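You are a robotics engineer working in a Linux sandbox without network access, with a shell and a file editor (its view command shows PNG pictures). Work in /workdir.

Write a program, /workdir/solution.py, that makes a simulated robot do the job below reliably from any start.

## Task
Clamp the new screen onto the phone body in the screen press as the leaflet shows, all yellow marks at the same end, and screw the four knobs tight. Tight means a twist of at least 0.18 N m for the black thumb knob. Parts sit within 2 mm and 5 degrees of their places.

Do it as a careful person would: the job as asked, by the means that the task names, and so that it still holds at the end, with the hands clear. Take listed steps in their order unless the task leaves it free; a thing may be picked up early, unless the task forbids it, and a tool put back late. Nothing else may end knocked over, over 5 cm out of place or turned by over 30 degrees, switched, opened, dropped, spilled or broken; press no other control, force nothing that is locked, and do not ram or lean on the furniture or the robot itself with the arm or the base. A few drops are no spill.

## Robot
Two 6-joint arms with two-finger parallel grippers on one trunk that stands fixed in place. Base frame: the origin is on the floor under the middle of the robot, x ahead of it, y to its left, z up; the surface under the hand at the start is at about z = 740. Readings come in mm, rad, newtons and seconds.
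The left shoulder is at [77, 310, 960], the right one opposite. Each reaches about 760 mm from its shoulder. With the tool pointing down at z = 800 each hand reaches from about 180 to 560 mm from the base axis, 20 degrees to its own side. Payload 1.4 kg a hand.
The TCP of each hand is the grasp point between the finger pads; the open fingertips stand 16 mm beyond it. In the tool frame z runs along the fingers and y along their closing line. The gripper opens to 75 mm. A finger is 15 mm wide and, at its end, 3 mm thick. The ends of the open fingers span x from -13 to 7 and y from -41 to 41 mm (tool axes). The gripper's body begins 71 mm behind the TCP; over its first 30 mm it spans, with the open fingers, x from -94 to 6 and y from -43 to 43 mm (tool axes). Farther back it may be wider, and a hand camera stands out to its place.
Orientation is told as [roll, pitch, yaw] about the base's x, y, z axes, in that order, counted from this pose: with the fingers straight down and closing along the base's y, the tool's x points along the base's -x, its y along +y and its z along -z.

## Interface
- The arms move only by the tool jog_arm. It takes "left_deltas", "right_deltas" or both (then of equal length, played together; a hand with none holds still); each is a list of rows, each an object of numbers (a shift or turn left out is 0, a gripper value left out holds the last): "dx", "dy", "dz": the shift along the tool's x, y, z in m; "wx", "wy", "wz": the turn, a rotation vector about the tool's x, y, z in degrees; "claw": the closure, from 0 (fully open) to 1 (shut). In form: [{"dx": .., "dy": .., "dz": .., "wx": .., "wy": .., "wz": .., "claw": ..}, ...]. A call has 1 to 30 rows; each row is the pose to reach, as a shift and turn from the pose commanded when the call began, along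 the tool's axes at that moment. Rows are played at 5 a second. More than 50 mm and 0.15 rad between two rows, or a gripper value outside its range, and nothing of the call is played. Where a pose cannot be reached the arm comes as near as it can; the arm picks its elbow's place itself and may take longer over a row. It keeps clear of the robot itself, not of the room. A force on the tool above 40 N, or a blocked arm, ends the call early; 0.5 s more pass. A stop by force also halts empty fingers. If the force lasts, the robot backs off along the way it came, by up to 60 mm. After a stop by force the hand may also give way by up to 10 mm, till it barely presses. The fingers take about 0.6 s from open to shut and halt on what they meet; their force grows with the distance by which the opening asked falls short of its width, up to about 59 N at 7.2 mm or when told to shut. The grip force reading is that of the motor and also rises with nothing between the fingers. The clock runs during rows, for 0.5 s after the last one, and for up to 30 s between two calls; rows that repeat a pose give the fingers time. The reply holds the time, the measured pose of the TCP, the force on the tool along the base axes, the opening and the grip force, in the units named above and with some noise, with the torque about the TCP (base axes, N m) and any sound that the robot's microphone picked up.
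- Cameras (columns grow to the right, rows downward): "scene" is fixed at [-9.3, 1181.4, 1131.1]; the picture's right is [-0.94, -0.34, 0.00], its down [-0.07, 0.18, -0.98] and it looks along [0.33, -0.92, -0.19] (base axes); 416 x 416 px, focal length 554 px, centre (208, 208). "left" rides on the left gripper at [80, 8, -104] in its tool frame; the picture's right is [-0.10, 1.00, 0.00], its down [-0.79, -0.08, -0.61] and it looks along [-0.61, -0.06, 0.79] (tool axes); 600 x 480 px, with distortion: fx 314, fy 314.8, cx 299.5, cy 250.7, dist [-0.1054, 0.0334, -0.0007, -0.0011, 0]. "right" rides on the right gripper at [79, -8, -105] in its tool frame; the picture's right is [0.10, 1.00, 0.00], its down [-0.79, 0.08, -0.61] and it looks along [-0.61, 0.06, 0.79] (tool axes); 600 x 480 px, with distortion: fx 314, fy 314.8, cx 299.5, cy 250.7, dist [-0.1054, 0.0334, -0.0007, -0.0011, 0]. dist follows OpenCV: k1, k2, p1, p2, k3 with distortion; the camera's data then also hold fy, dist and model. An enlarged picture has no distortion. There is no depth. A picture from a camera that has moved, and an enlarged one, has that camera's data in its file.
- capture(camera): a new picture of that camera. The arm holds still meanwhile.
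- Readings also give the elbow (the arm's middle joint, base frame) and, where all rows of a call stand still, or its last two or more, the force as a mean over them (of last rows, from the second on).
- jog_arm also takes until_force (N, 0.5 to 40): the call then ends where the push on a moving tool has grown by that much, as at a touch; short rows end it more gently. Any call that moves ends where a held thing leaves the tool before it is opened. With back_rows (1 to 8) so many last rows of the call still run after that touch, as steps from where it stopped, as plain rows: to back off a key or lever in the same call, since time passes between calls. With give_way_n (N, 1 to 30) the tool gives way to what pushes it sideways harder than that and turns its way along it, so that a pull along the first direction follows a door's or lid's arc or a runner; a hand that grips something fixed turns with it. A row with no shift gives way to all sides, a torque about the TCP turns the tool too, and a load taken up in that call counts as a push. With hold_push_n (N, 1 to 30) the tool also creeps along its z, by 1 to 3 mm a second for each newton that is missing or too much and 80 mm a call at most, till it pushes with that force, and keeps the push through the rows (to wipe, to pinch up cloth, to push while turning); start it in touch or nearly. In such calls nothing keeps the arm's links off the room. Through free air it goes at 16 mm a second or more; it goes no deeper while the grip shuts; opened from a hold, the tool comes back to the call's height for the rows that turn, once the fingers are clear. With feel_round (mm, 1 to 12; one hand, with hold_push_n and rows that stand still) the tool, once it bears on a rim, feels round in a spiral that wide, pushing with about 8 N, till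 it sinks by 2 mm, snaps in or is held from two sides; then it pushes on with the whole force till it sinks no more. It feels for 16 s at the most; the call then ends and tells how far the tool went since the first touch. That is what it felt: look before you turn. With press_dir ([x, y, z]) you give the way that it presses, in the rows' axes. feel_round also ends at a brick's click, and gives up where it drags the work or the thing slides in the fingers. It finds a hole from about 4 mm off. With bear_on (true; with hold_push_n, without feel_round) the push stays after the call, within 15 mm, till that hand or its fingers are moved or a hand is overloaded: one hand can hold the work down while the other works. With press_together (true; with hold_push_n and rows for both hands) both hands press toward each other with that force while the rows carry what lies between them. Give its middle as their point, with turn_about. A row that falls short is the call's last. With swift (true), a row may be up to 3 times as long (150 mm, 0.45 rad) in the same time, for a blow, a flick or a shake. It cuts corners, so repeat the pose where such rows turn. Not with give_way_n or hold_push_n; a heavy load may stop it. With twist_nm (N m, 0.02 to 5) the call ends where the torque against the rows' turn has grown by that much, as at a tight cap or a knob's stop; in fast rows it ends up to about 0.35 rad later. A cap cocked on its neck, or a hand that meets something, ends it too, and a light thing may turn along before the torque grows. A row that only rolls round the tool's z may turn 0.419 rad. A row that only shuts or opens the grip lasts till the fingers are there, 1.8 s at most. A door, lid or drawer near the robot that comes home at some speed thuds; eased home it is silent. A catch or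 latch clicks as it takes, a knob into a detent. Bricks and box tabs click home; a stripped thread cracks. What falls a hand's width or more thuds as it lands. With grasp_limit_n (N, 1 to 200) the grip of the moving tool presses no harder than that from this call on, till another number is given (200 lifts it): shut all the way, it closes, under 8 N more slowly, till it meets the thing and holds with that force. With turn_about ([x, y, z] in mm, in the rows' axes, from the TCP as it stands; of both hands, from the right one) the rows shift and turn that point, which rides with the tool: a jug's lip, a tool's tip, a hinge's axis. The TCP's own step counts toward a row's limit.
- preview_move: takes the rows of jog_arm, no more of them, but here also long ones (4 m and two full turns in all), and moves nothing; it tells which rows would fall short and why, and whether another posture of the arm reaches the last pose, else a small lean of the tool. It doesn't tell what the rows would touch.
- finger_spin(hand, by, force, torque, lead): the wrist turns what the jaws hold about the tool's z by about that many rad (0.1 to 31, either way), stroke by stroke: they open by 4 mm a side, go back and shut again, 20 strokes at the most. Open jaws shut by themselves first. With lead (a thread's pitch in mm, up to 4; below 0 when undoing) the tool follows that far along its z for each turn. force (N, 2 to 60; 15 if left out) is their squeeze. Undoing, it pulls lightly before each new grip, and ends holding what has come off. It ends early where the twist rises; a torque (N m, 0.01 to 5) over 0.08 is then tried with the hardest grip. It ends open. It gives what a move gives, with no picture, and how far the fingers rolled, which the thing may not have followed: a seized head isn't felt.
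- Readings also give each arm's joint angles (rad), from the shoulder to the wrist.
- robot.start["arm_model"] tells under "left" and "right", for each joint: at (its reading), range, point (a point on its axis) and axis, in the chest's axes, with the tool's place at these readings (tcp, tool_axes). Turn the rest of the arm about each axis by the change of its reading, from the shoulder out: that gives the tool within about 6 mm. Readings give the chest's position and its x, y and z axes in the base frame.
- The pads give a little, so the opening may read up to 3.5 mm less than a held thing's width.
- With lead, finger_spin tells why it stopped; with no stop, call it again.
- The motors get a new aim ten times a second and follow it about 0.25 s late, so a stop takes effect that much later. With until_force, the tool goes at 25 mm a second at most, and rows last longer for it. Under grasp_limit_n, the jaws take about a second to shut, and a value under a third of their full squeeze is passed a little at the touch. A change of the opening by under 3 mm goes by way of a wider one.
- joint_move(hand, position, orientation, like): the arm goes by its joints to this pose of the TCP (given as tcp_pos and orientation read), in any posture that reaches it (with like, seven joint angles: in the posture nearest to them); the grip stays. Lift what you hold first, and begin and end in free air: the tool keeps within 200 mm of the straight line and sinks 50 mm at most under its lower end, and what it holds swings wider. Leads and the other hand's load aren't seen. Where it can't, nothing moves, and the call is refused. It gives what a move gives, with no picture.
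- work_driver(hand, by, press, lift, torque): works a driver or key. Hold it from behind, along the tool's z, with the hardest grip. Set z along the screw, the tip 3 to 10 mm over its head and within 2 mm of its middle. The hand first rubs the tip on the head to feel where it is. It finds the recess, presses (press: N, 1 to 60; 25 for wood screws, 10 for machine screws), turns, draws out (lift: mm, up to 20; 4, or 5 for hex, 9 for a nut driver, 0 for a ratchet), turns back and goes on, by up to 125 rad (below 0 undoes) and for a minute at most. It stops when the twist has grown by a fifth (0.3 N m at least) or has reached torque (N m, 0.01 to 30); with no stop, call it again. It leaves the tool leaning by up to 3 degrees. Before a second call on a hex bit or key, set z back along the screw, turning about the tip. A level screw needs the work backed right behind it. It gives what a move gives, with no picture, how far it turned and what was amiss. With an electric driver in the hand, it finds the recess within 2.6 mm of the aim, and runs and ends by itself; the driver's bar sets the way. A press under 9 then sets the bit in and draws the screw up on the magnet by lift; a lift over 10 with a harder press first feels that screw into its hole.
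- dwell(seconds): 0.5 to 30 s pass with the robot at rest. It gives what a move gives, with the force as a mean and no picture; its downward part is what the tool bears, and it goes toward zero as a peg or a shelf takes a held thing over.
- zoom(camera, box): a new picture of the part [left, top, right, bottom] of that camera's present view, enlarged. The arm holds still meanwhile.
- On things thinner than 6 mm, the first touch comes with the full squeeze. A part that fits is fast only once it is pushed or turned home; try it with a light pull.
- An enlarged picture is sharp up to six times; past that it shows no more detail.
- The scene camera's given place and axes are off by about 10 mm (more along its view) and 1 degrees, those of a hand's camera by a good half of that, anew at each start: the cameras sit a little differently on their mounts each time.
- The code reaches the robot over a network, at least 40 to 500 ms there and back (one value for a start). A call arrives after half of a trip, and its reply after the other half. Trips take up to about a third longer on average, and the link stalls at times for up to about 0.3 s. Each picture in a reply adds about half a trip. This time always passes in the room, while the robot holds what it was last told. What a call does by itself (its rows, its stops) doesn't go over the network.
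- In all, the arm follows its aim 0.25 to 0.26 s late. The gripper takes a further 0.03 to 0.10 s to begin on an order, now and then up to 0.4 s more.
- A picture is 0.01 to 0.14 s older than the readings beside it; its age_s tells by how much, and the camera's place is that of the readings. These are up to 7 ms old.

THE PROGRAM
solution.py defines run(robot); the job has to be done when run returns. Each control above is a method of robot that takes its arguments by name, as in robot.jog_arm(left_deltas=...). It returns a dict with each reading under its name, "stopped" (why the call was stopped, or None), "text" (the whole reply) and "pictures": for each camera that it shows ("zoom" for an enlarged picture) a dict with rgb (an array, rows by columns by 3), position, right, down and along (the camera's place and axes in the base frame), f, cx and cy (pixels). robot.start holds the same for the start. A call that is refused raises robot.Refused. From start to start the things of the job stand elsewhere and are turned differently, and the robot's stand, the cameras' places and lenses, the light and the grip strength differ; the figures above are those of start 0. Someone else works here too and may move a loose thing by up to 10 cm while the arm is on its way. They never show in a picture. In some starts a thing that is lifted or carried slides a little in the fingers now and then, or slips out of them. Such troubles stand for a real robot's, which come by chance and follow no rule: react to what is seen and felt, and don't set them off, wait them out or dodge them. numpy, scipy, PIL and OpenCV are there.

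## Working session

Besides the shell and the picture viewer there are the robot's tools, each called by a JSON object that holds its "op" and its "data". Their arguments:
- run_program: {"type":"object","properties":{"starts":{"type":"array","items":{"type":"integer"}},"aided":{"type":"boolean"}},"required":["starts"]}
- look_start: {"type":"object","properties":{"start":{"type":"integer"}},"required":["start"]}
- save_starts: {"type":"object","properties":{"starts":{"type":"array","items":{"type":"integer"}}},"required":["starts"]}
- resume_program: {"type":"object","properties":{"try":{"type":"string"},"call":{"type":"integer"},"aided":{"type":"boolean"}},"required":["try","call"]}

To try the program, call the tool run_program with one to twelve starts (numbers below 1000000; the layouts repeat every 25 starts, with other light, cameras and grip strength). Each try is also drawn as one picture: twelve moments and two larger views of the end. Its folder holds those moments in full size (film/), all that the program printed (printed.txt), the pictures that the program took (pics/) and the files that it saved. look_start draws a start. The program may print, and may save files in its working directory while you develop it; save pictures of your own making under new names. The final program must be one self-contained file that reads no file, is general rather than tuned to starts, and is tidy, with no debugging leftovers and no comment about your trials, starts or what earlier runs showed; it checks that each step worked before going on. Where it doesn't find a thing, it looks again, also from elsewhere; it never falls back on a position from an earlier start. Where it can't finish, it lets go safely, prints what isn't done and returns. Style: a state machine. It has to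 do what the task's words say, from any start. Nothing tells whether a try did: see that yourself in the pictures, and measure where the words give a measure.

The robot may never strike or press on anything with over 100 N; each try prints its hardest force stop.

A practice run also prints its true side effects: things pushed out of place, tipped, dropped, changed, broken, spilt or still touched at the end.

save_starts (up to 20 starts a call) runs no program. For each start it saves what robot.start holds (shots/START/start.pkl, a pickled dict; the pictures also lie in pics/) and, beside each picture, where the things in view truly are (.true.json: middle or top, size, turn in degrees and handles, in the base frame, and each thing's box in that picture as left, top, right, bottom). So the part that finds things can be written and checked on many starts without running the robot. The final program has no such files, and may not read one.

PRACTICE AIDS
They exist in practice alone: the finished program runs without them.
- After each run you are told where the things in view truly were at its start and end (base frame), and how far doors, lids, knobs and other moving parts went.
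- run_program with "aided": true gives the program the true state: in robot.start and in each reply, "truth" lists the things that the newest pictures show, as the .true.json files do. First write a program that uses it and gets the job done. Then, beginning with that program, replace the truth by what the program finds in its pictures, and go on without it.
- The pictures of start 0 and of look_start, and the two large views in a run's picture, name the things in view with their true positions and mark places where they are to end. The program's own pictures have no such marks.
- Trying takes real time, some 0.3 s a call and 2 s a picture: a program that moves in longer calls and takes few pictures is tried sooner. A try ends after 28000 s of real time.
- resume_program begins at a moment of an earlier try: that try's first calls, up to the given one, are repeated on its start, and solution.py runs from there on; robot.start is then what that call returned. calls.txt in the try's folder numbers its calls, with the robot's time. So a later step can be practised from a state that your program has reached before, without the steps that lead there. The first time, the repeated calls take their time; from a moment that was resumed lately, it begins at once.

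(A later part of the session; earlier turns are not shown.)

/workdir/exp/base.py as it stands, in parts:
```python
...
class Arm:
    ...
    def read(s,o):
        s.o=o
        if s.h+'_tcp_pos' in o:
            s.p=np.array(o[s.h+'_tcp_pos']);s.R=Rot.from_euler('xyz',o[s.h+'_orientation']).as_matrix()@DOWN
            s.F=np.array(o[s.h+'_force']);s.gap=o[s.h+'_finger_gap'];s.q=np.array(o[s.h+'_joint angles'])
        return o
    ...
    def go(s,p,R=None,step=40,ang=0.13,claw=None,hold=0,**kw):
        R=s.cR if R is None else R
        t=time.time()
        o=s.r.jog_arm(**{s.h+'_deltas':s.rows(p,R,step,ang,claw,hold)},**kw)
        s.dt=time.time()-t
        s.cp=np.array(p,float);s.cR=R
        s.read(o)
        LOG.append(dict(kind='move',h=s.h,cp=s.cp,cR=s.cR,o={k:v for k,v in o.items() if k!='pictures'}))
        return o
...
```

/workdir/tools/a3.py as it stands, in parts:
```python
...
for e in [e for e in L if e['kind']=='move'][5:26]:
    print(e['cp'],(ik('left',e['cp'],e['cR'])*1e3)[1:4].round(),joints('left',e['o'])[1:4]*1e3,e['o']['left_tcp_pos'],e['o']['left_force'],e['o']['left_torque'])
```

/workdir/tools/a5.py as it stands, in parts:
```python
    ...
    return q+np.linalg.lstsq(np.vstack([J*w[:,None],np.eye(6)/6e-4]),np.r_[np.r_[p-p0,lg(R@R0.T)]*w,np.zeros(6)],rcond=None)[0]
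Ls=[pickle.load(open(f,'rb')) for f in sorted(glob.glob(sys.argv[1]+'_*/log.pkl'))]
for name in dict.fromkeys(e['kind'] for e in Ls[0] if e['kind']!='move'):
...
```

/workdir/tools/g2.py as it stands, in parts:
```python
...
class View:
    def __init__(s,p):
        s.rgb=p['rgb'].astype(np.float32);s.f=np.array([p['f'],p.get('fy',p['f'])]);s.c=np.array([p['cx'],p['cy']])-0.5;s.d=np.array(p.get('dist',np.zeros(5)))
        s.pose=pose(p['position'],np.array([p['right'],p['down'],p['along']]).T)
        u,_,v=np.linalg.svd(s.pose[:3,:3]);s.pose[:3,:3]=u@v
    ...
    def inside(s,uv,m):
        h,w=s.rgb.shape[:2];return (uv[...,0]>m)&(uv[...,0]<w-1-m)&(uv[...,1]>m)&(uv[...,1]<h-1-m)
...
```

```bash
cd /workdir && cat > src/00_head.py <<'E'
"""Clamps a new screen onto a phone body in the screen press.

The leaflet's order is: pad, phone body, screen, press plate, two bars, four collars, four knobs.
The left hand assembles; what it cannot take as it lies is first set down anew by either hand.
Things are found by colour and then measured by fitting their edges in the hand cameras' pictures.
Lengths are in mm and angles in rad; a pose is a 4 x 4 matrix in the robot's base frame.
"""
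from dataclasses import dataclass, field
from enum import Enum, auto
from functools import lru_cache
from itertools import product

import cv2
import numpy as np
from scipy.ndimage import gaussian_filter1d
from scipy.optimize import least_squares
from scipy.spatial import ConvexHull
from scipy.spatial.transform import Rotation

E
cat > src/10_geom.py <<'E'
# ---------------------------------------------------------------- geometry

DEG = np.pi / 180
EX, EY, EZ = np.eye(3)
FINGERS_DOWN = np.diag([-1.0, 1.0, -1.0])


def rot(vector):
    return cv2.Rodrigues(np.asarray(vector, float))[0]


def rot_vector(matrix):
    return Rotation.from_matrix(matrix).as_rotvec()


def pose(position=(0, 0, 0), rotation=None):
    out = np.eye(4)
    out[:3, 3] = position
    if rotation is not None:
        out[:3, :3] = rotation
    return out


def level(position, yaw=0.0):
    return pose(position, rot(EZ * yaw))


def inverse(frame):
    return pose(-frame[:3, :3].T @ frame[:3, 3], frame[:3, :3].T)


def apply(frame, points):
    return np.asarray(points, float) @ frame[:3, :3].T + frame[:3, 3]


def moved(frame, shift=(0, 0, 0), turn=(0, 0, 0)):
    """The frame shifted, and turned about its own origin, along the base axes."""
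    return pose(frame[:3, 3] + shift, rot(turn) @ frame[:3, :3])


def difference(frame, other):
    """The shift and the turn that bring `other` to `frame`."""
    return np.r_[frame[:3, 3] - other[:3, 3], rot_vector(frame[:3, :3] @ other[:3, :3].T)]


def norm(vectors):
    return np.linalg.norm(vectors, axis=-1)


def unit(vectors):
    vectors = np.asarray(vectors, float)
    return vectors / np.maximum(norm(vectors), 1e-9)[..., None]


def wrap(angle, period=2 * np.pi):
    return (angle + period / 2) % period - period / 2


def heading(vector):
    return np.arctan2(vector[1], vector[0])


def toward(yaw):
    return np.array([np.cos(yaw), np.sin(yaw), 0.0])


def tilt_of(frame):
    return np.arccos(np.clip(frame[2, 2], -1, 1))


def tool_rotation(yaw, lean):
    """Closing line level, the fingers leaning by `lean` toward the direction `yaw`."""
    return rot(EZ * yaw) @ rot(-EY * lean) @ FINGERS_DOWN


class Solid:
    """A convex body, kept as the planes that bound it."""

    def __init__(self, planes):
        self.planes = planes

    @classmethod
    def around(cls, points):
        return cls(np.unique(ConvexHull(points).equations.round(5), axis=0))

    @classmethod
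    def box(cls, xs, ys, zs):
        return cls.around(list(product(xs, ys, zs)))

    def at(self, frame):
        return Solid(self.planes @ inverse(frame))

    def distance(self, points):
        """No more than the true distance; negative inside."""
        return (points @ self.planes[:, :3].T + self.planes[:, 3]).max(-1)

    def hides(self, points, eye, margin):
        """Whether the body, grown by the margin, cuts the lines of sight to the points."""
        start = self.planes[:, :3] @ eye + self.planes[:, 3] - margin
        slope = (points - eye) @ self.planes[:, :3].T + 1e-9
        cut = -start / slope
        enters = np.where(slope < 0, cut, 0).max(-1)
        leaves = np.where(slope > 0, cut, 1).min(-1)
        return np.maximum(enters, 0) < np.minimum(leaves, 1)


E
cat > src/20_kin.py <<'E'
# ---------------------------------------------------------------- the arm's build

SHOULDER_X, SHOULDER_Y, SHOULDER_Z, SHOULDER_OUT = 60.0, 300.0, 960.0, 20.0
UPPER_ARM, FOREARM, WRIST_LINK = 264.0, np.array([245.0, 0.0, 60.0]), 74.0
TIP_IN_TOOL = np.array([5.0, 0.0, 16.0])          # midway between the fingertips
TIP_FROM_WRIST = TIP_IN_TOOL + [44.0, 0.0, 166.3]
LONGEST_REACH = 511.0
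JOINT_LOW = np.array([-2.0, -1.2, 0.25, -1.42, -1.42, -1.96])
JOINT_HIGH = np.array([2.0, 1.95, 2.75, 1.42, 1.42, 1.96])
FULL_GAP = 75.0
WEDGE_LEAN = 18 * DEG                             # at this lean a finger's wedge points straight down


def forward(sign, joints):
    """The pose of the fingertips (tool axes) of the left (sign 1) or right (-1) arm."""
    turn = rot(EZ * joints[0])
    point = np.array([SHOULDER_X, sign * SHOULDER_Y, SHOULDER_Z]) + turn @ EX * SHOULDER_OUT
    for angle, link in ((joints[1], EZ * UPPER_ARM), (joints[2] - np.pi / 2, FOREARM), (joints[3], EX * WRIST_LINK)):
        turn = turn @ rot(EY * angle)
        point = point + turn @ link
    turn = turn @ rot(EZ * joints[4]) @ rot(EX * joints[5]) @ rot(EY * np.pi / 2)
    return pose(point + turn @ TIP_FROM_WRIST, turn)


def joints_for(sign, tip):
    """The joint angles that put the fingertips at this pose, or None if it is out of reach."""
    wrist = apply(tip, -TIP_FROM_WRIST) - [SHOULDER_X, sign * SHOULDER_Y, SHOULDER_Z]
    swing = heading(wrist)
    out, across, fingers = toward(swing), toward(swing + np.pi / 2), tip[:3, 2]
    pitch = np.arctan2(-fingers[2], fingers @ out)
    ahead = wrist @ out - SHOULDER_OUT - WRIST_LINK * np.cos(pitch)
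    up = wrist[2] + WRIST_LINK * np.sin(pitch)
    reach, fore = np.hypot(ahead, up), norm(FOREARM)
    if not 100 < reach < LONGEST_REACH:
        return None
    at_shoulder = np.arccos((UPPER_ARM ** 2 + reach ** 2 - fore ** 2) / (2 * UPPER_ARM * reach))
    at_elbow = np.arccos((UPPER_ARM ** 2 + fore ** 2 - reach ** 2) / (2 * UPPER_ARM * fore))
    shoulder = np.pi / 2 - np.arctan2(up, ahead) - at_shoulder
    elbow = np.pi - at_elbow + np.arctan2(FOREARM[2], FOREARM[0])
    unrolled = np.cross(across, np.cos(pitch) * out - np.sin(pitch) * EZ)
    roll = np.arctan2(np.cross(unrolled, tip[:3, 0]) @ fingers, unrolled @ tip[:3, 0])
    joints = np.array([swing, shoulder, elbow, pitch - shoulder - elbow + np.pi / 2, np.arcsin(fingers @ across), roll])
    return joints if np.all((joints > JOINT_LOW) & (joints < JOINT_HIGH)) else None


def jacobian(sign, joints):
    here = forward(sign, joints)
    return np.array([difference(forward(sign, joints + 1e-5 * step), here) / 1e-5 for step in np.eye(6)]).T


@lru_cache(maxsize=None)
def hand_corners(gap):
    """The corners of both fingers, the gripper's body and the camera, from the fingertips in tool axes."""
    sections = ((0, -3, 3), (-24, -20, 7), (-74, -52, 26))      # z, far edge's x, thickness
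    pieces = [[(x, side * (gap / 2 + y), z) for z, back, thick in pair for x in (back, 2) for y in (0, thick)]
              for side in (-1, 1) for pair in (sections[:2], sections[1:])]
    pieces.append([(x, y, z) for z, x, y in product((-80, -150), (-99, 4), (-58, 58))])
    pieces.append([(x, y, z) for z, x, y in product((-106, -136), (4, 90), (-22, 22))])
    return np.array(pieces, float)


@lru_cache(maxsize=None)
def hand_solids(gap):
    """What of the hand stands in its own camera's way."""
    return [Solid.around(corners) for corners in hand_corners(gap)[:5]]


E
cat > src/30_shapes.py <<'E'
# ---------------------------------------------------------------- the things' shapes

TABLE_Z, BOARD_Z, RISER_Z, PRESS_Z = 740.0, 748.0, 755.0, 760.0
BOARD_HALF = np.array([135.0, 320.0])
STUDS = np.array([(33, -47, 0), (33, 47, 0), (-33, -47, 0), (-33, 47, 0)], float)   # press frame: x to the yellow band
PINS = np.array([(50, 33, 0), (50, -33, 0), (-50, 33, 0), (-50, -33, 0), (65.5, 0, 0), (-65.5, 0, 0)], float)
STUD_TOP, PIN_TOP, POST_RADIUS = 50.0, 24.0, 3.0

# How the colour (red, green, blue) changes on leaving a thing across its outline.
ANY, LIGHTER, DARKER = (0, 0, 0), (0.58, 0.58, 0.58), (-0.58, -0.58, -0.58)
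LESS_RED, LESS_BLUE, LESS_YELLOW = (-0.7, 0.7, 0), (0.7, 0, -0.7), (-0.4, -0.4, 0.8)


def edge_rows(points, along, outward, change):
    """Edge samples, one to a row: point, direction of the edge, outward direction, change of colour."""
    return np.hstack([np.broadcast_to(np.asarray(column, float), np.shape(points))
                      for column in (points, along, outward, change)])


def straight_edge(start, end, outward, change, count):
    return edge_rows(np.linspace(start, end, count), unit(np.subtract(end, start)), outward, change)


def circle(radius, centre=(0, 0, 0), count=40):
    """An outline: points and their outward normals."""
    normals = np.array([toward(angle) for angle in np.arange(count) * 2 * np.pi / count])
    return centre + radius * normals, normals


def rounded_rectangle(length, width, radius):
    inner = np.array([length / 2 - radius, width / 2 - radius, 0])
    corners = inner * np.array([(1, -1, 0), (1, 1, 0), (-1, 1, 0), (-1, -1, 0), (1, -1, 0)])
    points, normals = [], []
    for side, (start, end) in enumerate(zip(corners, corners[1:])):
        straight = np.linspace(start, end, int(2.5 * np.sqrt(norm(end - start))))
        points += [*straight, end, end, end]
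        normals += [toward((side + part) * np.pi / 2) for part in [0] * len(straight) + [0.25, 0.5, 0.75]]
    return np.array(points) + radius * np.array(normals), np.array(normals)


class Prism:
    """A convex outline drawn out along z, with holes through it."""

    def __init__(self, outline, bottom, top, change, holes=()):
        (self.points, self.normals), self.bottom, self.top = outline, bottom, top
        self.change, self.holes = change, holes
        self.solid = Solid.around(np.vstack([self.points + EZ * bottom, self.points + EZ * top]))

    def edges(self, eye):
        facing = ((eye - self.points) * self.normals).sum(1)
        rows = []
        for z, up in ((self.top, 1), (self.bottom, -1)):
            face_seen = up * (eye[2] - z) > 0
            rim = edge_rows(self.points + EZ * z, np.cross(EZ, self.normals), self.normals + up * EZ, self.change)
            if face_seen:
                rim[facing > 0, 9:] = ANY
                rows += [edge_rows(points + EZ * z, np.cross(EZ, normals), normals, LIGHTER)
                         for points, normals in self.holes]
            rows.append(rim[face_seen | (facing > 0)])
        inset = 0.15 * (self.top - self.bottom)
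        for index in np.nonzero((facing > 0) != np.roll(facing > 0, 1))[0]:
            index -= abs(facing[index - 1]) < abs(facing[index])
            foot = self.points[index]
            rows.append(straight_edge(foot + EZ * (self.bottom + inset), foot + EZ * (self.top - inset),
                                      self.normals[index], self.change, int(4 * inset)))
        return np.vstack(rows)


@dataclass(eq=False)
class Kind:
    """A sort of part. Its frame lies in the middle of its underside, x along its length."""
    name: str
    length: float
    width: float
    height: float
    prisms: list
    seat_z: float
    seats: list

    @property
    def round(self):
        return self.length == self.width

    @property
    def flat(self):
        return len(self.seats) == 1

    def solids(self, frame):
        return [prism.solid.at(frame) for prism in self.prisms]

    def edges(self, eye):
        rows = []
        for prism in self.prisms:
            own = prism.edges(eye)
            for other in self.prisms:
                if other is not prism:
                    own = own[~other.solid.hides(own[:, :3], eye, -0.2)]
            rows.append(own)
        return np.vstack(rows)


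def flat_kind(name, height, change, seat_z):
    return Kind(name, 124, 59, height, [Prism(rounded_rectangle(124, 59, 6), 0, height, change)], seat_z, [pose()])


PAD = flat_kind("red pad", 5, LESS_RED, 0)
PHONE = flat_kind("phone body", 7, ANY, 5)
SCREEN = flat_kind("screen", 3, LIGHTER, 12)
PLATE = flat_kind("press plate", 10, ANY, 15)
BAR = Kind("clamp bar", 116, 20, 10,
           [Prism(rounded_rectangle(116, 20, 1), 0, 10, LESS_BLUE, [circle(3.6, (x, 0, 0), 16) for x in (-47, 47)])],
           25, [level((x, 0, 0), np.pi / 2) for x in (33, -33)])
COLLAR = Kind("collar", 16, 16, 8, [Prism(circle(8), 0, 8, ANY, [circle(3.35, count=16)])],
              35, [pose(stud) for stud in STUDS])
KNOB = Kind("knob", 26, 26, 15, [Prism(circle(12.6), 5, 15, LIGHTER), Prism(circle(7.5), 0, 5, LESS_YELLOW)],
            43, [pose(stud) for stud in STUDS])
LEAFLET = (PAD, PHONE, SCREEN, PLATE, BAR, COLLAR, KNOB)


class PressShape:
    """The press base. Its frame lies in the middle of the top of its plate."""
    name, length, width, height = "press", 176, 124, 0
    bodies = [Solid.box((-88, 88), (-62, 62), (-12, 0))] + [
        Prism(circle(POST_RADIUS, foot, 8), 0, top, ANY).solid
        for feet, top in ((STUDS, STUD_TOP), (PINS, PIN_TOP)) for foot in feet]

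    def solids(self, frame):
        return [body.at(frame) for body in self.bodies]

    @staticmethod
    def edges(eye):
        rows = [straight_edge((x, -56, 0), (x, 56, 0), side * EX, LESS_YELLOW, 24) for x, side in ((72.15, -1), (86.35, 1))]
        for side in (-1, 1):
            z = -11.25 if side * eye[1] > 62 else -0.75
            rows.append(straight_edge((-80, side * 62.1, z), (80, side * 62.1, z), side * EY, LIGHTER, 36))
        z = -11.25 if eye[0] < -88 else -0.75
        rows.append(straight_edge((-88, -54, z), (-88, 54, z), -EX, LIGHTER, 16))
        for feet, low, high, change in ((STUDS, 35, 48, ANY), (PINS, 6, 17, DARKER)):
            for foot in feet:
                away = unit((foot - eye) * [1, 1, 0])
                aside = np.cross(EZ, away)
                for out in (aside, -aside):
                    flank = foot + POST_RADIUS * out
                    rows.append(straight_edge(flank + low * EZ, flank + high * EZ, out, change, 8))
                if feet is STUDS:
                    brow = foot + away * (POST_RADIUS - 0.6) + STUD_TOP * EZ
                    rows.append(straight_edge(brow - 0.4 * aside, brow + 0.4 * aside, away + EZ, ANY, 5))
        return np.vstack(rows)


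PRESS = PressShape()


E
cat > src/40_vision.py <<'E'
# ---------------------------------------------------------------- seeing

def camera_pose(picture):
    left, _, right = np.linalg.svd(np.array([picture["right"], picture["down"], picture["along"]]).T)
    return pose(picture["position"], left @ right)


class Lens:
    def __init__(self, picture):
        self.focal = np.array([picture["f"], picture.get("fy", picture["f"])])
        self.centre = np.array([picture["cx"], picture["cy"]]) - 0.5
        self.distortion = np.array(picture.get("dist", np.zeros(5)), float)
        self.size = np.array(picture["rgb"].shape[1::-1])

    def project(self, points):
        """Pixels of points that are given in the camera's frame."""
        x, y = np.moveaxis(np.clip(points[..., :2] / np.maximum(points[..., 2:], 1), -3, 3), -1, 0)
        k1, k2, p1, p2, k3 = self.distortion
        square = x * x + y * y
        gain = 1 + square * (k1 + square * (k2 + square * k3))
        bent = np.stack([x * gain + 2 * p1 * x * y + p2 * (square + 2 * x * x),
                         y * gain + 2 * p2 * x * y + p1 * (square + 2 * y * y)], -1)
        return bent * self.focal + self.centre

    def ray(self, pixel):
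        direction = np.r_[(pixel - self.centre) / self.focal, 1]
        for _ in range(8):
            direction[:2] += (pixel - self.project(direction)) / self.focal
        return direction

    def covers(self, pixels, border):
        return np.all((pixels > border) & (pixels < self.size - 1 - border), -1)


class View:
    """A picture, the pose of its camera, and the solids that are known to block parts of it."""

    def __init__(self, picture, frame, blockers=()):
        self.lens, self.frame, self.blockers = Lens(picture), frame, list(blockers)
        self.rgb = np.asarray(picture["rgb"], np.float32)
        self.grains = {}

    @property
    def eye(self):
        return self.frame[:3, 3]

    def project(self, points):
        return self.lens.project(apply(inverse(self.frame), points))

    def scale(self, point):
        """Pixels to the millimetre at this point."""
        return self.lens.focal[0] / max(apply(inverse(self.frame), point)[2], 50)

    def on_plane(self, pixel, z):
        direction = self.frame[:3, :3] @ self.lens.ray(pixel)
        return self.eye + direction * (z - self.eye[2]) / min(direction[2], -0.05)

    def sees(self, points, margin=1.0):
        seen = self.lens.covers(self.project(points), 4)
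        for solid in self.blockers:
            seen[seen] = ~solid.hides(points[seen], self.eye, margin)
        return seen

    def sample(self, pixels):
        pixels = pixels.astype(np.float32)
        return cv2.remap(self.rgb, pixels[..., 0], pixels[..., 1], cv2.INTER_CUBIC, borderMode=cv2.BORDER_REPLICATE)

    def edges(self, shape, frame):
        """The shape's visible edge samples: points, pixels, outward normals in the picture, changes of colour."""
        rows = shape.edges(apply(inverse(frame), self.eye))
        rows = rows[self.sees(apply(frame, rows[:, :3]))]
        points = apply(frame, rows[:, :3])
        pixels = self.project(points)
        along = unit(self.project(apply(frame, rows[:, :3] + 0.1 * rows[:, 3:6])) - pixels)
        outward = self.project(apply(frame, rows[:, :3] + 0.1 * rows[:, 6:9])) - pixels
        normals = along[:, ::-1] * [-1, 1]
        normals[(normals * outward).sum(1) < 0] *= -1
        return points, pixels, normals, rows[:, 9:]

    def grain(self, shrink):
        """The direction of the edges in the shrunken picture, as the cosine and sine of twice their angle."""
        if shrink not in self.grains:
            small = cv2.resize(self.rgb, None, fx=1 / shrink, fy=1 / shrink, interpolation=cv2.INTER_AREA)
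            small = np.log(cv2.GaussianBlur(small, (0, 0), 0.7) + 25)
            dx, dy = (cv2.Scharr(small, cv2.CV_32F, *order) / 32 for order in ((1, 0), (0, 1)))
            strength = (dx * dx + dy * dy).sum(2) + 0.05 ** 2
            grain = np.dstack([(dx * dx - dy * dy).sum(2), 2 * (dx * dy).sum(2)]) / strength[..., None]
            self.grains[shrink] = cv2.GaussianBlur(grain, (0, 0), 0.7)
        return self.grains[shrink]


def slide(view, shape, frame, reach, cell):
    """Slides the shape's edges over the picture. Gives how well they match at best, and the level shift there."""
    _, pixels, normals, _ = view.edges(shape, frame)
    if len(pixels) < 15:
        return 0.0, np.zeros(3)
    middle = apply(frame, EZ * shape.height / 2)
    shrink = max(1, round(view.scale(middle) * cell))
    span = int(reach * view.scale(middle) / shrink) + 1
    grain = np.pad(view.grain(shrink), ((span, span + 2), (span, span + 2), (0, 0)))
    cosine, sine = grain[..., 0].copy(), grain[..., 1].copy()
    score = np.zeros((2 * span + 1, 2 * span + 1), np.float32)
    for (column, row), (x, y) in zip(((pixels + 0.5) / shrink).astype(int).tolist(), normals.tolist()):
        window = np.s_[row:row + 2 * span + 1, column:column + 2 * span + 1]
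        score += (x * x - y * y) * cosine[window] + 2 * x * y * sine[window]
    step = (np.array(np.unravel_index(score.argmax(), score.shape))[::-1] - span) * shrink
    return score.max() / len(pixels), view.on_plane(view.project(middle) + step, middle[2]) - middle


def find_edges(view, pixels, normals, changes, span):
    """How far along its normal each edge really lies, in pixels, and whether it was found at all."""
    steps = np.arange(-span - 4, span + 4.1, 0.5)
    lines = pixels[:, None] + steps[None, :, None] * normals[:, None]
    along = (normals[:, ::-1] * [-1, 1])[:, None]
    profile = sum(view.sample(lines + aside * along) for aside in (-1.5, -0.5, 0.5, 1.5)) / 4
    slope = 2 * gaussian_filter1d(profile, 1.6, axis=1, order=1)[:, 7:-7]
    steps = steps[8:-8]
    strength = np.where(changes.any(1)[:, None], (slope * changes[:, None]).sum(2), norm(slope))
    before, here, after = strength[:, :-2], strength[:, 1:-1], strength[:, 2:]
    peaks = (here > before) & (here >= after) & (here > 3)
    best = np.arange(len(pixels)), np.argmax(np.sqrt(abs(here)) * peaks * np.exp(-0.5 * (steps / span) ** 2), 1)
    bend = np.minimum(before[best] - 2 * here[best] + after[best], -1e-6)
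    return steps[best[1]] + np.clip(0.25 * (before[best] - after[best]) / bend, -0.5, 0.5), peaks[best]


@dataclass
class Fit:
    frame: np.ndarray
    share: float        # of the visible edge samples, the part that lies on an edge of the picture
    count: int

    def good(self, share=0.5):
        return self.share >= share and self.count >= 20


def refine(views, shape, prior, spread, reach, shifts=None):
    """Fits the shape's pose to the edges of the views, as the last of them has it.

    `spread` is how far the shift and the turn may stray from the prior; `shifts` are where to begin in each view.
    Earlier views have a shift of their own, for the play in the arm's joints."""
    shifts = np.zeros((len(views), 3)) if shifts is None else np.array(shifts)
    frame, shifts = moved(prior, shifts[-1]), shifts - shifts[-1]
    stiffness = 1 / np.r_[spread, np.full(3 * len(views) - 3, 1.0), np.full(3, 1e-3)] ** 2
    misses = np.zeros(0)
    for part in (1, 0.7, 0.45, 0.3, 0.15, 0):
        slopes, gaps, widths, limits, total = [], [], [], [], 0
        for index, view in enumerate(views):
            seen_at = moved(frame, shifts[index])
            points, pixels, normals, changes = view.edges(shape, seen_at)
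            if len(points) == 0:
                continue
            scale = view.scale(seen_at[:3, 3])
            span = float(np.clip(max(part * reach, 0.6) * scale, 2, 40))
            gap, found = find_edges(view, pixels, normals, changes, span)
            pull = np.stack([((view.project(points + 0.01 * axis) - pixels) * normals).sum(1) / 0.01
                             for axis in np.eye(3)], 1)
            slope = np.zeros((len(points), len(stiffness)))
            slope[:, :3] = slope[:, 6 + 3 * index:9 + 3 * index] = pull
            slope[:, 3:6] = np.cross(points - seen_at[:3, 3], pull)
            slopes.append(slope[found])
            gaps.append(gap[found])
            widths.append(np.full(found.sum(), span / 4))
            limits.append(np.full(found.sum(), max(1.0, 0.45 * scale)))
            total += len(points)
        if total == 0:
            return Fit(prior, 0.0, 0)
        slopes, gaps, widths = np.vstack(slopes), np.concatenate(gaps), np.concatenate(widths)
        strayed, step = np.r_[difference(frame, prior), shifts.ravel()], np.zeros(len(stiffness))
        for _ in range(6):
            weighted = slopes.T / (1 + ((gaps - slopes @ step) / widths) ** 2)
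            step = np.linalg.solve(weighted @ slopes + np.diag(stiffness), weighted @ gaps - stiffness * strayed)
        frame, shifts = moved(frame, step[:3], step[3:6]), shifts + step[6:].reshape(-1, 3)
        misses = abs(gaps - slopes @ step) / np.concatenate(limits)
    return Fit(frame, (misses < 1).sum() / total, int((misses < 1).sum()))


def spread_of(shift, lift, tilt, yaw):
    return np.array([shift, shift, lift, tilt * DEG, tilt * DEG, yaw * DEG])


def locate(views, shape, guesses, spread, reach, keep=3):
    """The best fit that is found within `reach` of any of the guessed poses."""
    cell = 0.6 if shape.length < 50 else 1.3
    slid = [(guess, [slide(view, shape, guess, reach, cell) for view in views]) for guess in guesses]
    slid.sort(key=lambda entry: -sum(score for score, _ in entry[1]))
    fits = []
    for guess, matches in slid[:keep]:
        shifts = np.array([shift for _, shift in matches])
        fits.append(refine(views, shape, moved(guess, shifts[-1]), spread, 3 * cell, shifts - shifts[-1]))
    return max(fits, key=lambda fit: fit.share * min(1, fit.count / 60))


class Plan:
    """A view redrawn as seen from straight above, on the level z. Rows run along x and columns along y."""
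    CELL = 2.0
    CORNER, SIZE = np.array([130.0, -520.0]), (335, 560)

    def __init__(self, view, z):
        self.z = z
        grid = np.dstack([np.moveaxis(np.indices(self.SIZE), 0, -1) * self.CELL + self.CORNER, np.full(self.SIZE, z)])
        self.rgb = np.maximum(view.sample(view.project(grid)), 0)
        self.seen = view.sees(grid.reshape(-1, 3), 3).reshape(self.SIZE)
        self.seen &= norm(grid - view.eye) < 1.8 * (view.eye[2] - z)

    def patches(self, likeness, length, width, rim, least, seen_part=0.7):
        """Where a patch of this size is like the thing and its rim is not: scores with level poses."""
        half = int((np.hypot(length, width) / 2 + rim) / self.CELL) + 1
        x, y = (np.indices((2 * half + 1, 2 * half + 1)) - half) * self.CELL
        seen = self.seen.astype(np.float32)
        layers = np.dstack([likeness.astype(np.float32) * seen, seen])
        yaws = [0.0] if length == width else np.arange(0, np.pi, 7.5 * DEG)
        scores = []
        for yaw in yaws:
            along, across = x * np.cos(yaw) + y * np.sin(yaw), y * np.cos(yaw) - x * np.sin(yaw)
            outside = (np.hypot(x, y) - width / 2 if length == width
                       else np.maximum(abs(along) - length / 2, abs(across) - width / 2))
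            inner, outer = (cv2.filter2D(layers, -1, (mask / mask.sum()).astype(np.float32), borderType=cv2.BORDER_CONSTANT)
                            for mask in (outside < 0, (outside > rim / 2) & (outside < rim)))
            scores.append(inner[..., 0] / np.maximum(inner[..., 1], seen_part)
                          - (outer[..., 0] + np.maximum(seen_part - outer[..., 1], 0)) / np.maximum(outer[..., 1], seen_part))
        best, turn = np.max(scores, 0), np.argmax(scores, 0)
        found = []
        while best.max() > least and len(found) < 12:
            row, column = np.unravel_index(best.argmax(), self.SIZE)
            place = np.r_[self.CORNER + self.CELL * np.array([row, column]), self.z]
            found.append((float(best[row, column]), level(place, yaws[turn[row, column]])))
            cv2.circle(best, (int(column), int(row)), int(max(0.4 * length, 18) / self.CELL), 0, -1)
        return found


def ramp(values, low, high):
    return np.clip((values - low) / (high - low), 0, 1)


def spot_press(view):
    """The press in a view whose camera may be some degrees off: a dark plate whose edges, posts and band fit."""
    plan = Plan(view, PRESS_Z)
    red, _, blue = np.moveaxis(plan.rgb, -1, 0)
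    if not plan.seen.any():
        return None
    dark = ramp(red / np.median(red[plan.seen]), 0.75, 0.55) * ramp((blue + 5) / (red + 5), 0.6, 0.8)
    guesses = [moved(frame, turn=EZ * (half + small * DEG))
               for _, frame in plan.patches(dark, PRESS.length, PRESS.width, 14, 0.4)[:2]
               for half in (0, np.pi) for small in (-5, -2.5, 0, 2.5, 5)]
    if not guesses:
        return None
    loose = spread_of(30, 30, 6, 6)
    fit = locate([view], PRESS, [moved(guess, EZ * z) for guess in guesses for z in (-15, 0, 15)], loose, 30, keep=6)
    fit = refine([view], PRESS, fit.frame, loose, 3)
    return fit if fit.good(0.6) and fit.count > 120 else None


def fingertips(views, mount):
    """Midway between the tips of the open fingers, in the camera's frame, from enlarged views of them."""
    lens = views[0].lens
    red = cv2.GaussianBlur(np.max([view.rgb[..., 0] for view in views], 0), (0, 0), 0.8)
    dark = red < (np.median(red[:len(red) // 4]) + np.percentile(red, 4)) / 2
    count, labels, stats, _ = cv2.connectedComponentsWithStats(dark.astype(np.uint8))
    if count < 3:
        return None
    rays = []
    for label in 1 + np.argsort(stats[1:, cv2.CC_STAT_AREA])[-2:]:
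        rows, columns = np.nonzero(labels == label)
        rays.append(lens.ray(np.array([columns[rows < rows.min() + 6].mean(), rows.min() - 0.5])))
    first, second = sorted(rays, key=lambda ray: ray[0])
    depths, miss = np.linalg.lstsq(np.c_[-first, second], mount[1, :3] * (FULL_GAP + 3), rcond=None)[:2]
    middle = (first * depths[0] + second * depths[1]) / 2
    return middle if miss.sum() < 25 and norm(apply(mount, middle)) < 30 else None


E
cat > src/50_arm.py <<'E'
# ---------------------------------------------------------------- moving

# How far each joint's command has to lead for the joint to keep sliding.
FRICTION = np.array([2, 26, 16, 15, 12, 10]) * 1e-3
# A shake that dies away leaves the wrist joints at their command, whatever their friction.
WRIST_SHAKE = np.outer([30, 30, -22, -22, 15, 15, -9, -9, 0], [0, 0, 0, 1, 1, 0.8]) * 1e-3
ROW_SHIFT, ROW_TURN, MOST_ROWS = 48.0, 0.145, 30
TRAVEL_Z = PRESS_Z + STUD_TOP + 35


class Setback(Exception):
    """A step did not work out."""


class Arm:
    """Drives one arm joint by joint, and knows how its readings differ from the truth."""

    def __init__(self, robot, side):
        self.robot, self.side, self.sign = robot, side, 1 if side == "left" else -1
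        self.offsets = np.zeros(6)          # true joint angles less read ones
        self.note(robot.start)
        self.command = self.angles.copy()
        picture = robot.start["pictures"].get(side) or robot.capture(camera=side)["pictures"][side]
        self.lens = Lens(picture)
        self.read_mount = inverse(forward(self.sign, self.angles)) @ camera_pose(picture)
        self.mount = self.read_mount        # the camera's true pose from the fingertips

    @property
    def joints(self):
        return self.angles + self.offsets

    @property
    def tip(self):
        return forward(self.sign, self.joints)

    def note(self, reply):
        """Takes in the readings of a reply. The tool's position is read more finely than the joints."""
        read = np.array(reply[self.side + "_joint angles"])
        self.angles = np.array([-self.sign * read[0], read[1], read[3], read[4],
                                self.sign * (read[5] - np.pi / 2), -self.sign * read[6]])
        turn = Rotation.from_euler("xyz", reply[self.side + "_orientation"]).as_matrix() @ FINGERS_DOWN
        self.sharpen(pose(reply[self.side + "_tcp_pos"], turn) @ pose(TIP_IN_TOOL), 6e-4, 6e-4)
        self.gap = reply[self.side + "_finger_gap"]
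        self.force = np.array(reply[self.side + "_force"])
        self.torque = np.array(reply[self.side + "_torque"])

    def sharpen(self, read_tip, turn_noise, joint_noise):
        weights = 1 / np.repeat([0.1, turn_noise], 3)
        system = np.vstack([jacobian(self.sign, self.angles) * weights[:, None], np.eye(6) / joint_noise])
        gaps = np.r_[difference(read_tip, forward(self.sign, self.angles)) * weights, np.zeros(6)]
        self.angles = self.angles + np.linalg.lstsq(system, gaps, rcond=None)[0]

    def tcp_at(self, angles):
        return forward(self.sign, angles) @ pose(-TIP_IN_TOOL)

    def steps_between(self, start, end, shift, turn):
        change = difference(self.tcp_at(end), self.tcp_at(start))
        return max(norm(change[:3]) / shift, norm(change[3:]) / turn, abs(end - start).max() / (1.5 * turn))

    def send(self, commands, gap=None, **options):
        """Plays joint commands as rows. Gives the reason if the robot stopped early."""
        rows = [self.command]
        for command in commands:
            count = int(1.02 * self.steps_between(rows[-1], command, ROW_SHIFT, ROW_TURN)) + 1
            rows += list(np.linspace(rows[-1], command, count + 1)[1:])
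        claw = {} if gap is None else {"claw": float(np.clip(1 - gap / FULL_GAP, 0, 1))}
        for first in range(1, len(rows), MOST_ROWS):
            origin, deltas = inverse(self.tcp_at(self.command)), []
            for row in rows[first:first + MOST_ROWS]:
                step = origin @ self.tcp_at(row)
                values = np.r_[step[:3, 3] / 1000, rot_vector(step[:3, :3]) / DEG].tolist()
                deltas.append(dict(zip(("dx", "dy", "dz", "wx", "wy", "wz"), values), **claw))
            reply = self.robot.jog_arm(**{self.side + "_deltas": deltas}, **options)
            self.command = rows[first + len(deltas) - 1]
            self.note(reply)
            if reply["stopped"]:
                self.anchor()
                return reply["stopped"]
        return None

    def anchor(self):
        """Makes the present pose the commanded one, so that rows count from a known pose."""
        self.command, tcp = self.angles.copy(), self.tcp_at(self.angles)
        orientation = Rotation.from_matrix(tcp[:3, :3] @ FINGERS_DOWN).as_euler("xyz")
        self.note(self.robot.joint_move(hand=self.side, position=tcp[:3, 3].tolist(), orientation=orientation.tolist()))

    def led(self, path):
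        """The commands that make the joints follow the path in spite of their friction."""
        path = np.array(path) - self.offsets
        lead, commands = np.zeros(6), []
        for before, row in zip([self.angles, *path], path):
            lead = np.clip(lead + (row - before) / 3e-3, -1, 1)
            commands.append(row + lead * FRICTION)
        return commands

    def follow(self, waypoints, gap=None, pace=1.0):
        """Eases through waypoints of joint angles and comes to rest, with slack joints, at the last."""
        waypoints = np.array([self.joints, *waypoints])
        lengths = [self.steps_between(a, b, 40 * pace, 0.13 * pace) + 1e-6 for a, b in zip(waypoints, waypoints[1:])]
        marks = np.r_[0, np.cumsum(lengths)]
        count = int(marks[-1]) + 3
        speeds = np.minimum(1, np.minimum(np.arange(1, count + 1) / 2, np.arange(count, 0, -1) / 4))
        times = np.cumsum(speeds) / speeds.sum() * marks[-1]
        commands = self.led(np.array([np.interp(times, marks, column) for column in waypoints.T]).T)
        stopped = self.send(commands + [commands[-1], waypoints[-1] - self.offsets], gap)
        if stopped:
            raise Setback(f"the {self.side} arm stopped: {stopped}")

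    def at_height(self, joints, z, point=(0, 0, 0)):
        """The joints with the shoulder alone turned so that a point of the hand lies at the height z."""
        joints = np.array(joints)
        axis = toward(joints[0] + np.pi / 2)
        pivot = np.array([SHOULDER_X, self.sign * SHOULDER_Y, SHOULDER_Z]) + toward(joints[0]) * SHOULDER_OUT
        for _ in range(4):
            here = apply(forward(self.sign, joints), point)
            joints[1] += np.clip((z - here[2]) / min(np.cross(axis, here - pivot)[2], -50), -0.4, 0.4)
        return joints

    def above(self, joints, z):
        """The joints with the fingertips raised to z, straight up where the arm's reach allows."""
        tip = forward(self.sign, joints)
        if tip[2, 3] >= z:
            return joints
        raised = joints_for(self.sign, moved(tip, EZ * (z - tip[2, 3])))
        return self.at_height(joints, z) if raised is None else raised

    def travel(self, goal, gap=None, z=TRAVEL_Z, pace=1.0):
        """Goes up to the height z, across, and down to the goal."""
        across = np.linspace(self.above(self.joints, z), self.above(goal, z), 8)
        self.follow([self.above(joints, z) for joints in across] + [goal], gap, pace)

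    def rise(self, height, gap=None):
        self.follow([self.above(self.joints, self.tip[2, 3] + height)], gap, pace=0.3)

    def sink(self, z, point=(0, 0, 0), speed=3.0):
        """Lowers a point of the hand toward z by the shoulder alone, friction holding the other joints.

        The arm is so soft that it bears on what it meets with about a newton for each 3 mm that are left."""
        depth = apply(self.tip, point)[2] - z
        goal = self.at_height(self.joints, z, point) - self.offsets
        commands = np.linspace(self.angles, goal, int(abs(depth) / speed) + 2) + FRICTION * np.eye(6)[1]
        self.send([*commands, commands[-1]])

    def set_wrist(self, joints):
        """Puts the three wrist joints at these angles, friction holding the others."""
        self.send(np.r_[self.angles[:3], (joints - self.offsets)[3:]] + WRIST_SHAKE)

    def set_gap(self, gap, **options):
        self.send([self.angles] * 2, gap, **options)

    def look(self, point=None, radius=None, box=None):
        """A view from the hand's camera: all of it, or enlarged around a point."""
        if point is not None:
            seen = apply(inverse(self.tip @ self.mount), point)
            half = np.clip(self.lens.focal[0] * radius / max(seen[2], 50), 40, 240) * np.array([1.25, 1])
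            centre = np.clip(self.lens.project(seen), half, self.lens.size - half)
            box = np.r_[centre - half, centre + half].round().astype(int).tolist() if half[1] < 200 else None
        if box is None:
            picture = self.robot.capture(camera=self.side)["pictures"][self.side]
        else:
            picture = self.robot.zoom(camera=self.side, box=box)["pictures"]["zoom"]
        self.sharpen(camera_pose(picture) @ inverse(self.read_mount), 3e-4, 2e-3)
        tip = self.tip
        return View(picture, tip @ self.mount, [solid.at(tip) for solid in hand_solids(round(self.gap))])

    def viewpoint(self, point, distance, yaw, lean):
        """The joints from which the point shows at this distance, clear of the fingers; None if there are none."""
        turn = tool_rotation(yaw, lean)
        tip = pose(point - turn @ apply(self.mount, distance * unit([0, -0.36, 1])), turn)
        return joints_for(self.sign, tip)

    def bearing(self, point):
        return heading(point - np.array([SHOULDER_X, self.sign * SHOULDER_Y, 0]))


def calibrate(arms, sightings, tips, press):
    """Finds the joint offsets, the camera mounts and the press's pose.

    A sighting is an arm, its read angles and the press's pose from its camera; tips are in the cameras' frames."""
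    spreads = np.r_[np.tile(np.r_[np.full(6, 2.5 * DEG), np.full(3, 7.0), np.full(3, 0.6 * DEG)], len(arms)),
                    100, 100, 1, 1]

    def unpack(scaled):
        values = scaled * spreads
        own = {arm: (part[:6], moved(arm.read_mount, part[6:9], part[9:]))
               for arm, part in zip(arms, values[:-4].reshape(-1, 12))}
        return own, moved(press, values[-4:-1], EZ * values[-1])

    def misfit(scaled):
        own, frame = unpack(scaled)
        rows = [apply(own[arm][1], tip) / 0.15 for arm, tip in tips.items()]
        for arm, angles, seen in sightings:
            offsets, mount = own[arm]
            error = difference(forward(arm.sign, angles + offsets) @ mount @ seen, frame) / spread_of(1, 1, 0.3, 0.3)
            rows.append(error / (1 + error @ error / 25) ** 0.25)
        return np.concatenate([scaled, *rows])

    own, frame = unpack(least_squares(misfit, np.zeros(len(spreads)), max_nfev=15).x)
    for arm in arms:
        arm.offsets, arm.mount = own[arm]
    return frame


E
mkdir -p dev && cat > dev/log.py <<'E'

# ======================= dev logging
import pickle as _pk, traceback as _tb, time as _time
np.set_printoptions(precision=2, suppress=True, linewidth=200)
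LOG = []
class _Rec:
    def __init__(s, r): s._r = r; s.start = r.start; s.Refused = r.Refused; s.n = 0; s.t = 0; s.truth = {}; s.last=r.start
    def __getattr__(s, name):
        f = getattr(s._r, name)
        def call(**kw):
            o = f(**kw); s.n += 1; s.t = o.get('t', s.t); s.last = o
            for p in o.get('pictures', {}).values(): p['n'] = s.n
            LOG.append(dict(kind='call', name=name, n=s.n, kw=kw, o={k: v for k, v in o.items() if k != 'pictures'}))
            if o.get('stopped'): print('   STOP', s.n, o['stopped'])
            return o
        return call
_vi = View.__init__
def _view_init(s, picture, frame, blockers=()):
    _vi(s, picture, frame, blockers); s.n = picture.get('n')
View.__init__ = _view_init
def vinfo(v): return dict(n=v.n, frame=v.frame, blockers=[b.planes for b in v.blockers])
_look = Arm.look
def _look2(s, *a, **k):
    v = _look(s, *a, **k)
    LOG.append(dict(kind='look', side=s.side, angles=s.angles.copy(), command=s.command.copy(), offsets=s.offsets, mount=s.mount, read_mount=s.read_mount, gap=s.gap, **vinfo(v)))
    return v
Arm.look = _look2
ROBOT = None
def P(*a): print('[%d %.0f]' % (ROBOT.n, ROBOT.t), *a)
def logged(main):
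    def run(robot):
        global ROBOT
        ROBOT = _Rec(robot); t0 = _time.time()
        try: main(ROBOT)
        except Exception: print(_tb.format_exc())
        _pk.dump(LOG, open('log.pkl', 'wb'))
        print('calls', ROBOT.n, 'sim', round(ROBOT.t), 'wall', round(_time.time() - t0), 'cpu', round(_time.process_time()))
    return run
E
cat > tools/off.py <<'E'
# offline helpers: loads src and run folders
import glob,json,pickle,os,sys,time
for f in sorted(glob.glob('/workdir/src/*.py')): exec(compile(open(f).read(),f,'exec'))
np.set_printoptions(precision=2,suppress=True,linewidth=200)
def picture(run,n):
    f=[x for x in glob.glob(f'{run}/pics/{n:03d}_*.png')][0]
    p=json.load(open(f[:-3]+'json'));p['rgb']=cv2.imread(f)[...,::-1];return p
def view(run,e):
    v=View(picture(run,e['n']),e['frame'],[Solid(b) for b in e['blockers']]);v.n=e['n'];return v
def log(run): return pickle.load(open(run+'/log.pkl','rb'))
def draw(v,items=(),text='',mask=False):
    im=v.rgb.clip(0,255).astype('uint8').copy()
    for k,(shape,frame) in enumerate(items):
        for u in v.edges(shape,frame)[1]: cv2.circle(im,tuple(np.round(u*8).astype(int).tolist()),8,[(0,255,0),(255,0,255),(0,255,255)][k%3],-1,cv2.LINE_AA,3)
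    im=cv2.resize(im,(600,480));cv2.putText(im,text,(4,16),0,.55,(0,0,0),3);cv2.putText(im,text,(4,16),0,.55,(255,255,0),1);return im
def sheet(ims,cols=3,out='/tmp/m.png',width=1800):
    ims=list(ims)
    while len(ims)%cols: ims.append(ims[0]*0)
    M=np.vstack([np.hstack(ims[i:i+cols]) for i in range(0,len(ims),cols)])
    if M.shape[1]>width: M=cv2.resize(M,None,fx=width/M.shape[1],fy=width/M.shape[1],interpolation=cv2.INTER_AREA)
    cv2.imwrite(out,M[...,::-1])
KINDS={k.name:k for k in (*LEAFLET,PRESS)}
def kind_of(name):
    for w,k in (('pad ',PAD),('silicone',PAD),('phone',PHONE),('black screen',SCREEN),('plate',PLATE),('clamp bar',BAR),('collar',COLLAR),('knob',KNOB)):
        if w in name: return k
E
cat > /tmp/t1.py <<'E'
exec(open('/workdir/tools/off.py').read())
ims=[]
for s in range(25):
    o=pickle.load(open(f'/workdir/shots/{s}/start.pkl','rb'))
    class R: start=o
    for side in ('left','right'):
        a=Arm(R,side);v=View(o['pictures'][side],a.tip@a.mount,[x.at(a.tip) for x in hand_solids(75)])
        t=time.time();f=spot_press(v)
        if f: print(s,side,'%.1fs'%(time.time()-t),f.frame[:3,3],rot_vector(f.frame[:3,:3])/DEG,'%.2f'%f.share,f.count)
        if s in (1,5,8):
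            im=draw(v,[(PRESS,f.frame)] if f else [],f'{s} {side}')
            for c in hand_corners(75)[:5]:
                cv2.polylines(im,[cv2.convexHull(v.project(apply(a.tip,c)).astype(np.int32))],True,(255,0,0))
            ims.append(im)
sheet(ims)
E
python3 /tmp/t1.py
```

```text
1 left 1.4s [536.21  92.83 765.1 ] [ 0.63  0.11 -0.65] 0.86 176
5 left 1.4s [543.74 145.03 756.61] [-0.74 -1.22 -0.39] 0.83 262
6 left 1.4s [518.97 104.52 754.17] [-0.11  3.85 -0.35] 0.87 275
7 left 1.2s [515.46  91.42 748.67] [ 0.78  3.5  -4.12] 0.89 192
8 left 1.2s [537.51 144.89 758.92] [   0.14   -7.03 -177.59] 0.78 159
9 left 1.1s [535.47 122.77 749.69] [1.49 2.25 2.13] 0.93 293
10 left 1.2s [543.77  96.29 741.61] [ 0.58  1.57 -0.98] 0.78 246
11 left 1.4s [527.44 172.13 741.46] [1.11 4.16 3.17] 0.82 210
13 left 1.5s [541.83  94.35 767.11] [-2.43  0.32  2.6 ] 0.84 261
14 left 1.5s [530.2  152.91 762.18] [ 2.08  0.11 -2.1 ] 0.86 271
15 left 1.1s [526.79  91.9  767.23] [ 0.51 -1.03 -2.  ] 0.93 210
15 right 1.1s [539.85 117.93 759.65] [ 2.78 -0.55  0.46] 0.78 174
17 left 1.3s [518.52  40.2  753.98] [-1.09  5.12 -2.99] 0.87 264
17 right 1.4s [536.72  65.51 756.69] [ 0.6  -0.01  1.3 ] 0.84 245
18 left 1.7s [523.65  91.27 766.88] [-2.58 -0.46 -0.6 ] 0.78 245
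20 left 1.7s [590.4  146.05 753.83] [ 0.45  0.05 -0.65] 0.84 263
21 left 1.6s [534.77 100.65 753.41] [ 2.87  1.79 -4.28] 0.78 245
22 left 1.7s [537.5  150.04 758.76] [-1.52 -0.18 -0.74] 0.84 264
23 left 1.7s [546.33 105.05 774.62] [ 0.71 -1.83  0.78] 0.84 267
24 left 1.5s [532.4  125.79 757.82] [1.8  1.92 2.52] 0.95 301
24 right 1.5s [552.52 103.6  746.93] [ 3.18  2.15 -3.55] 0.82 168
```

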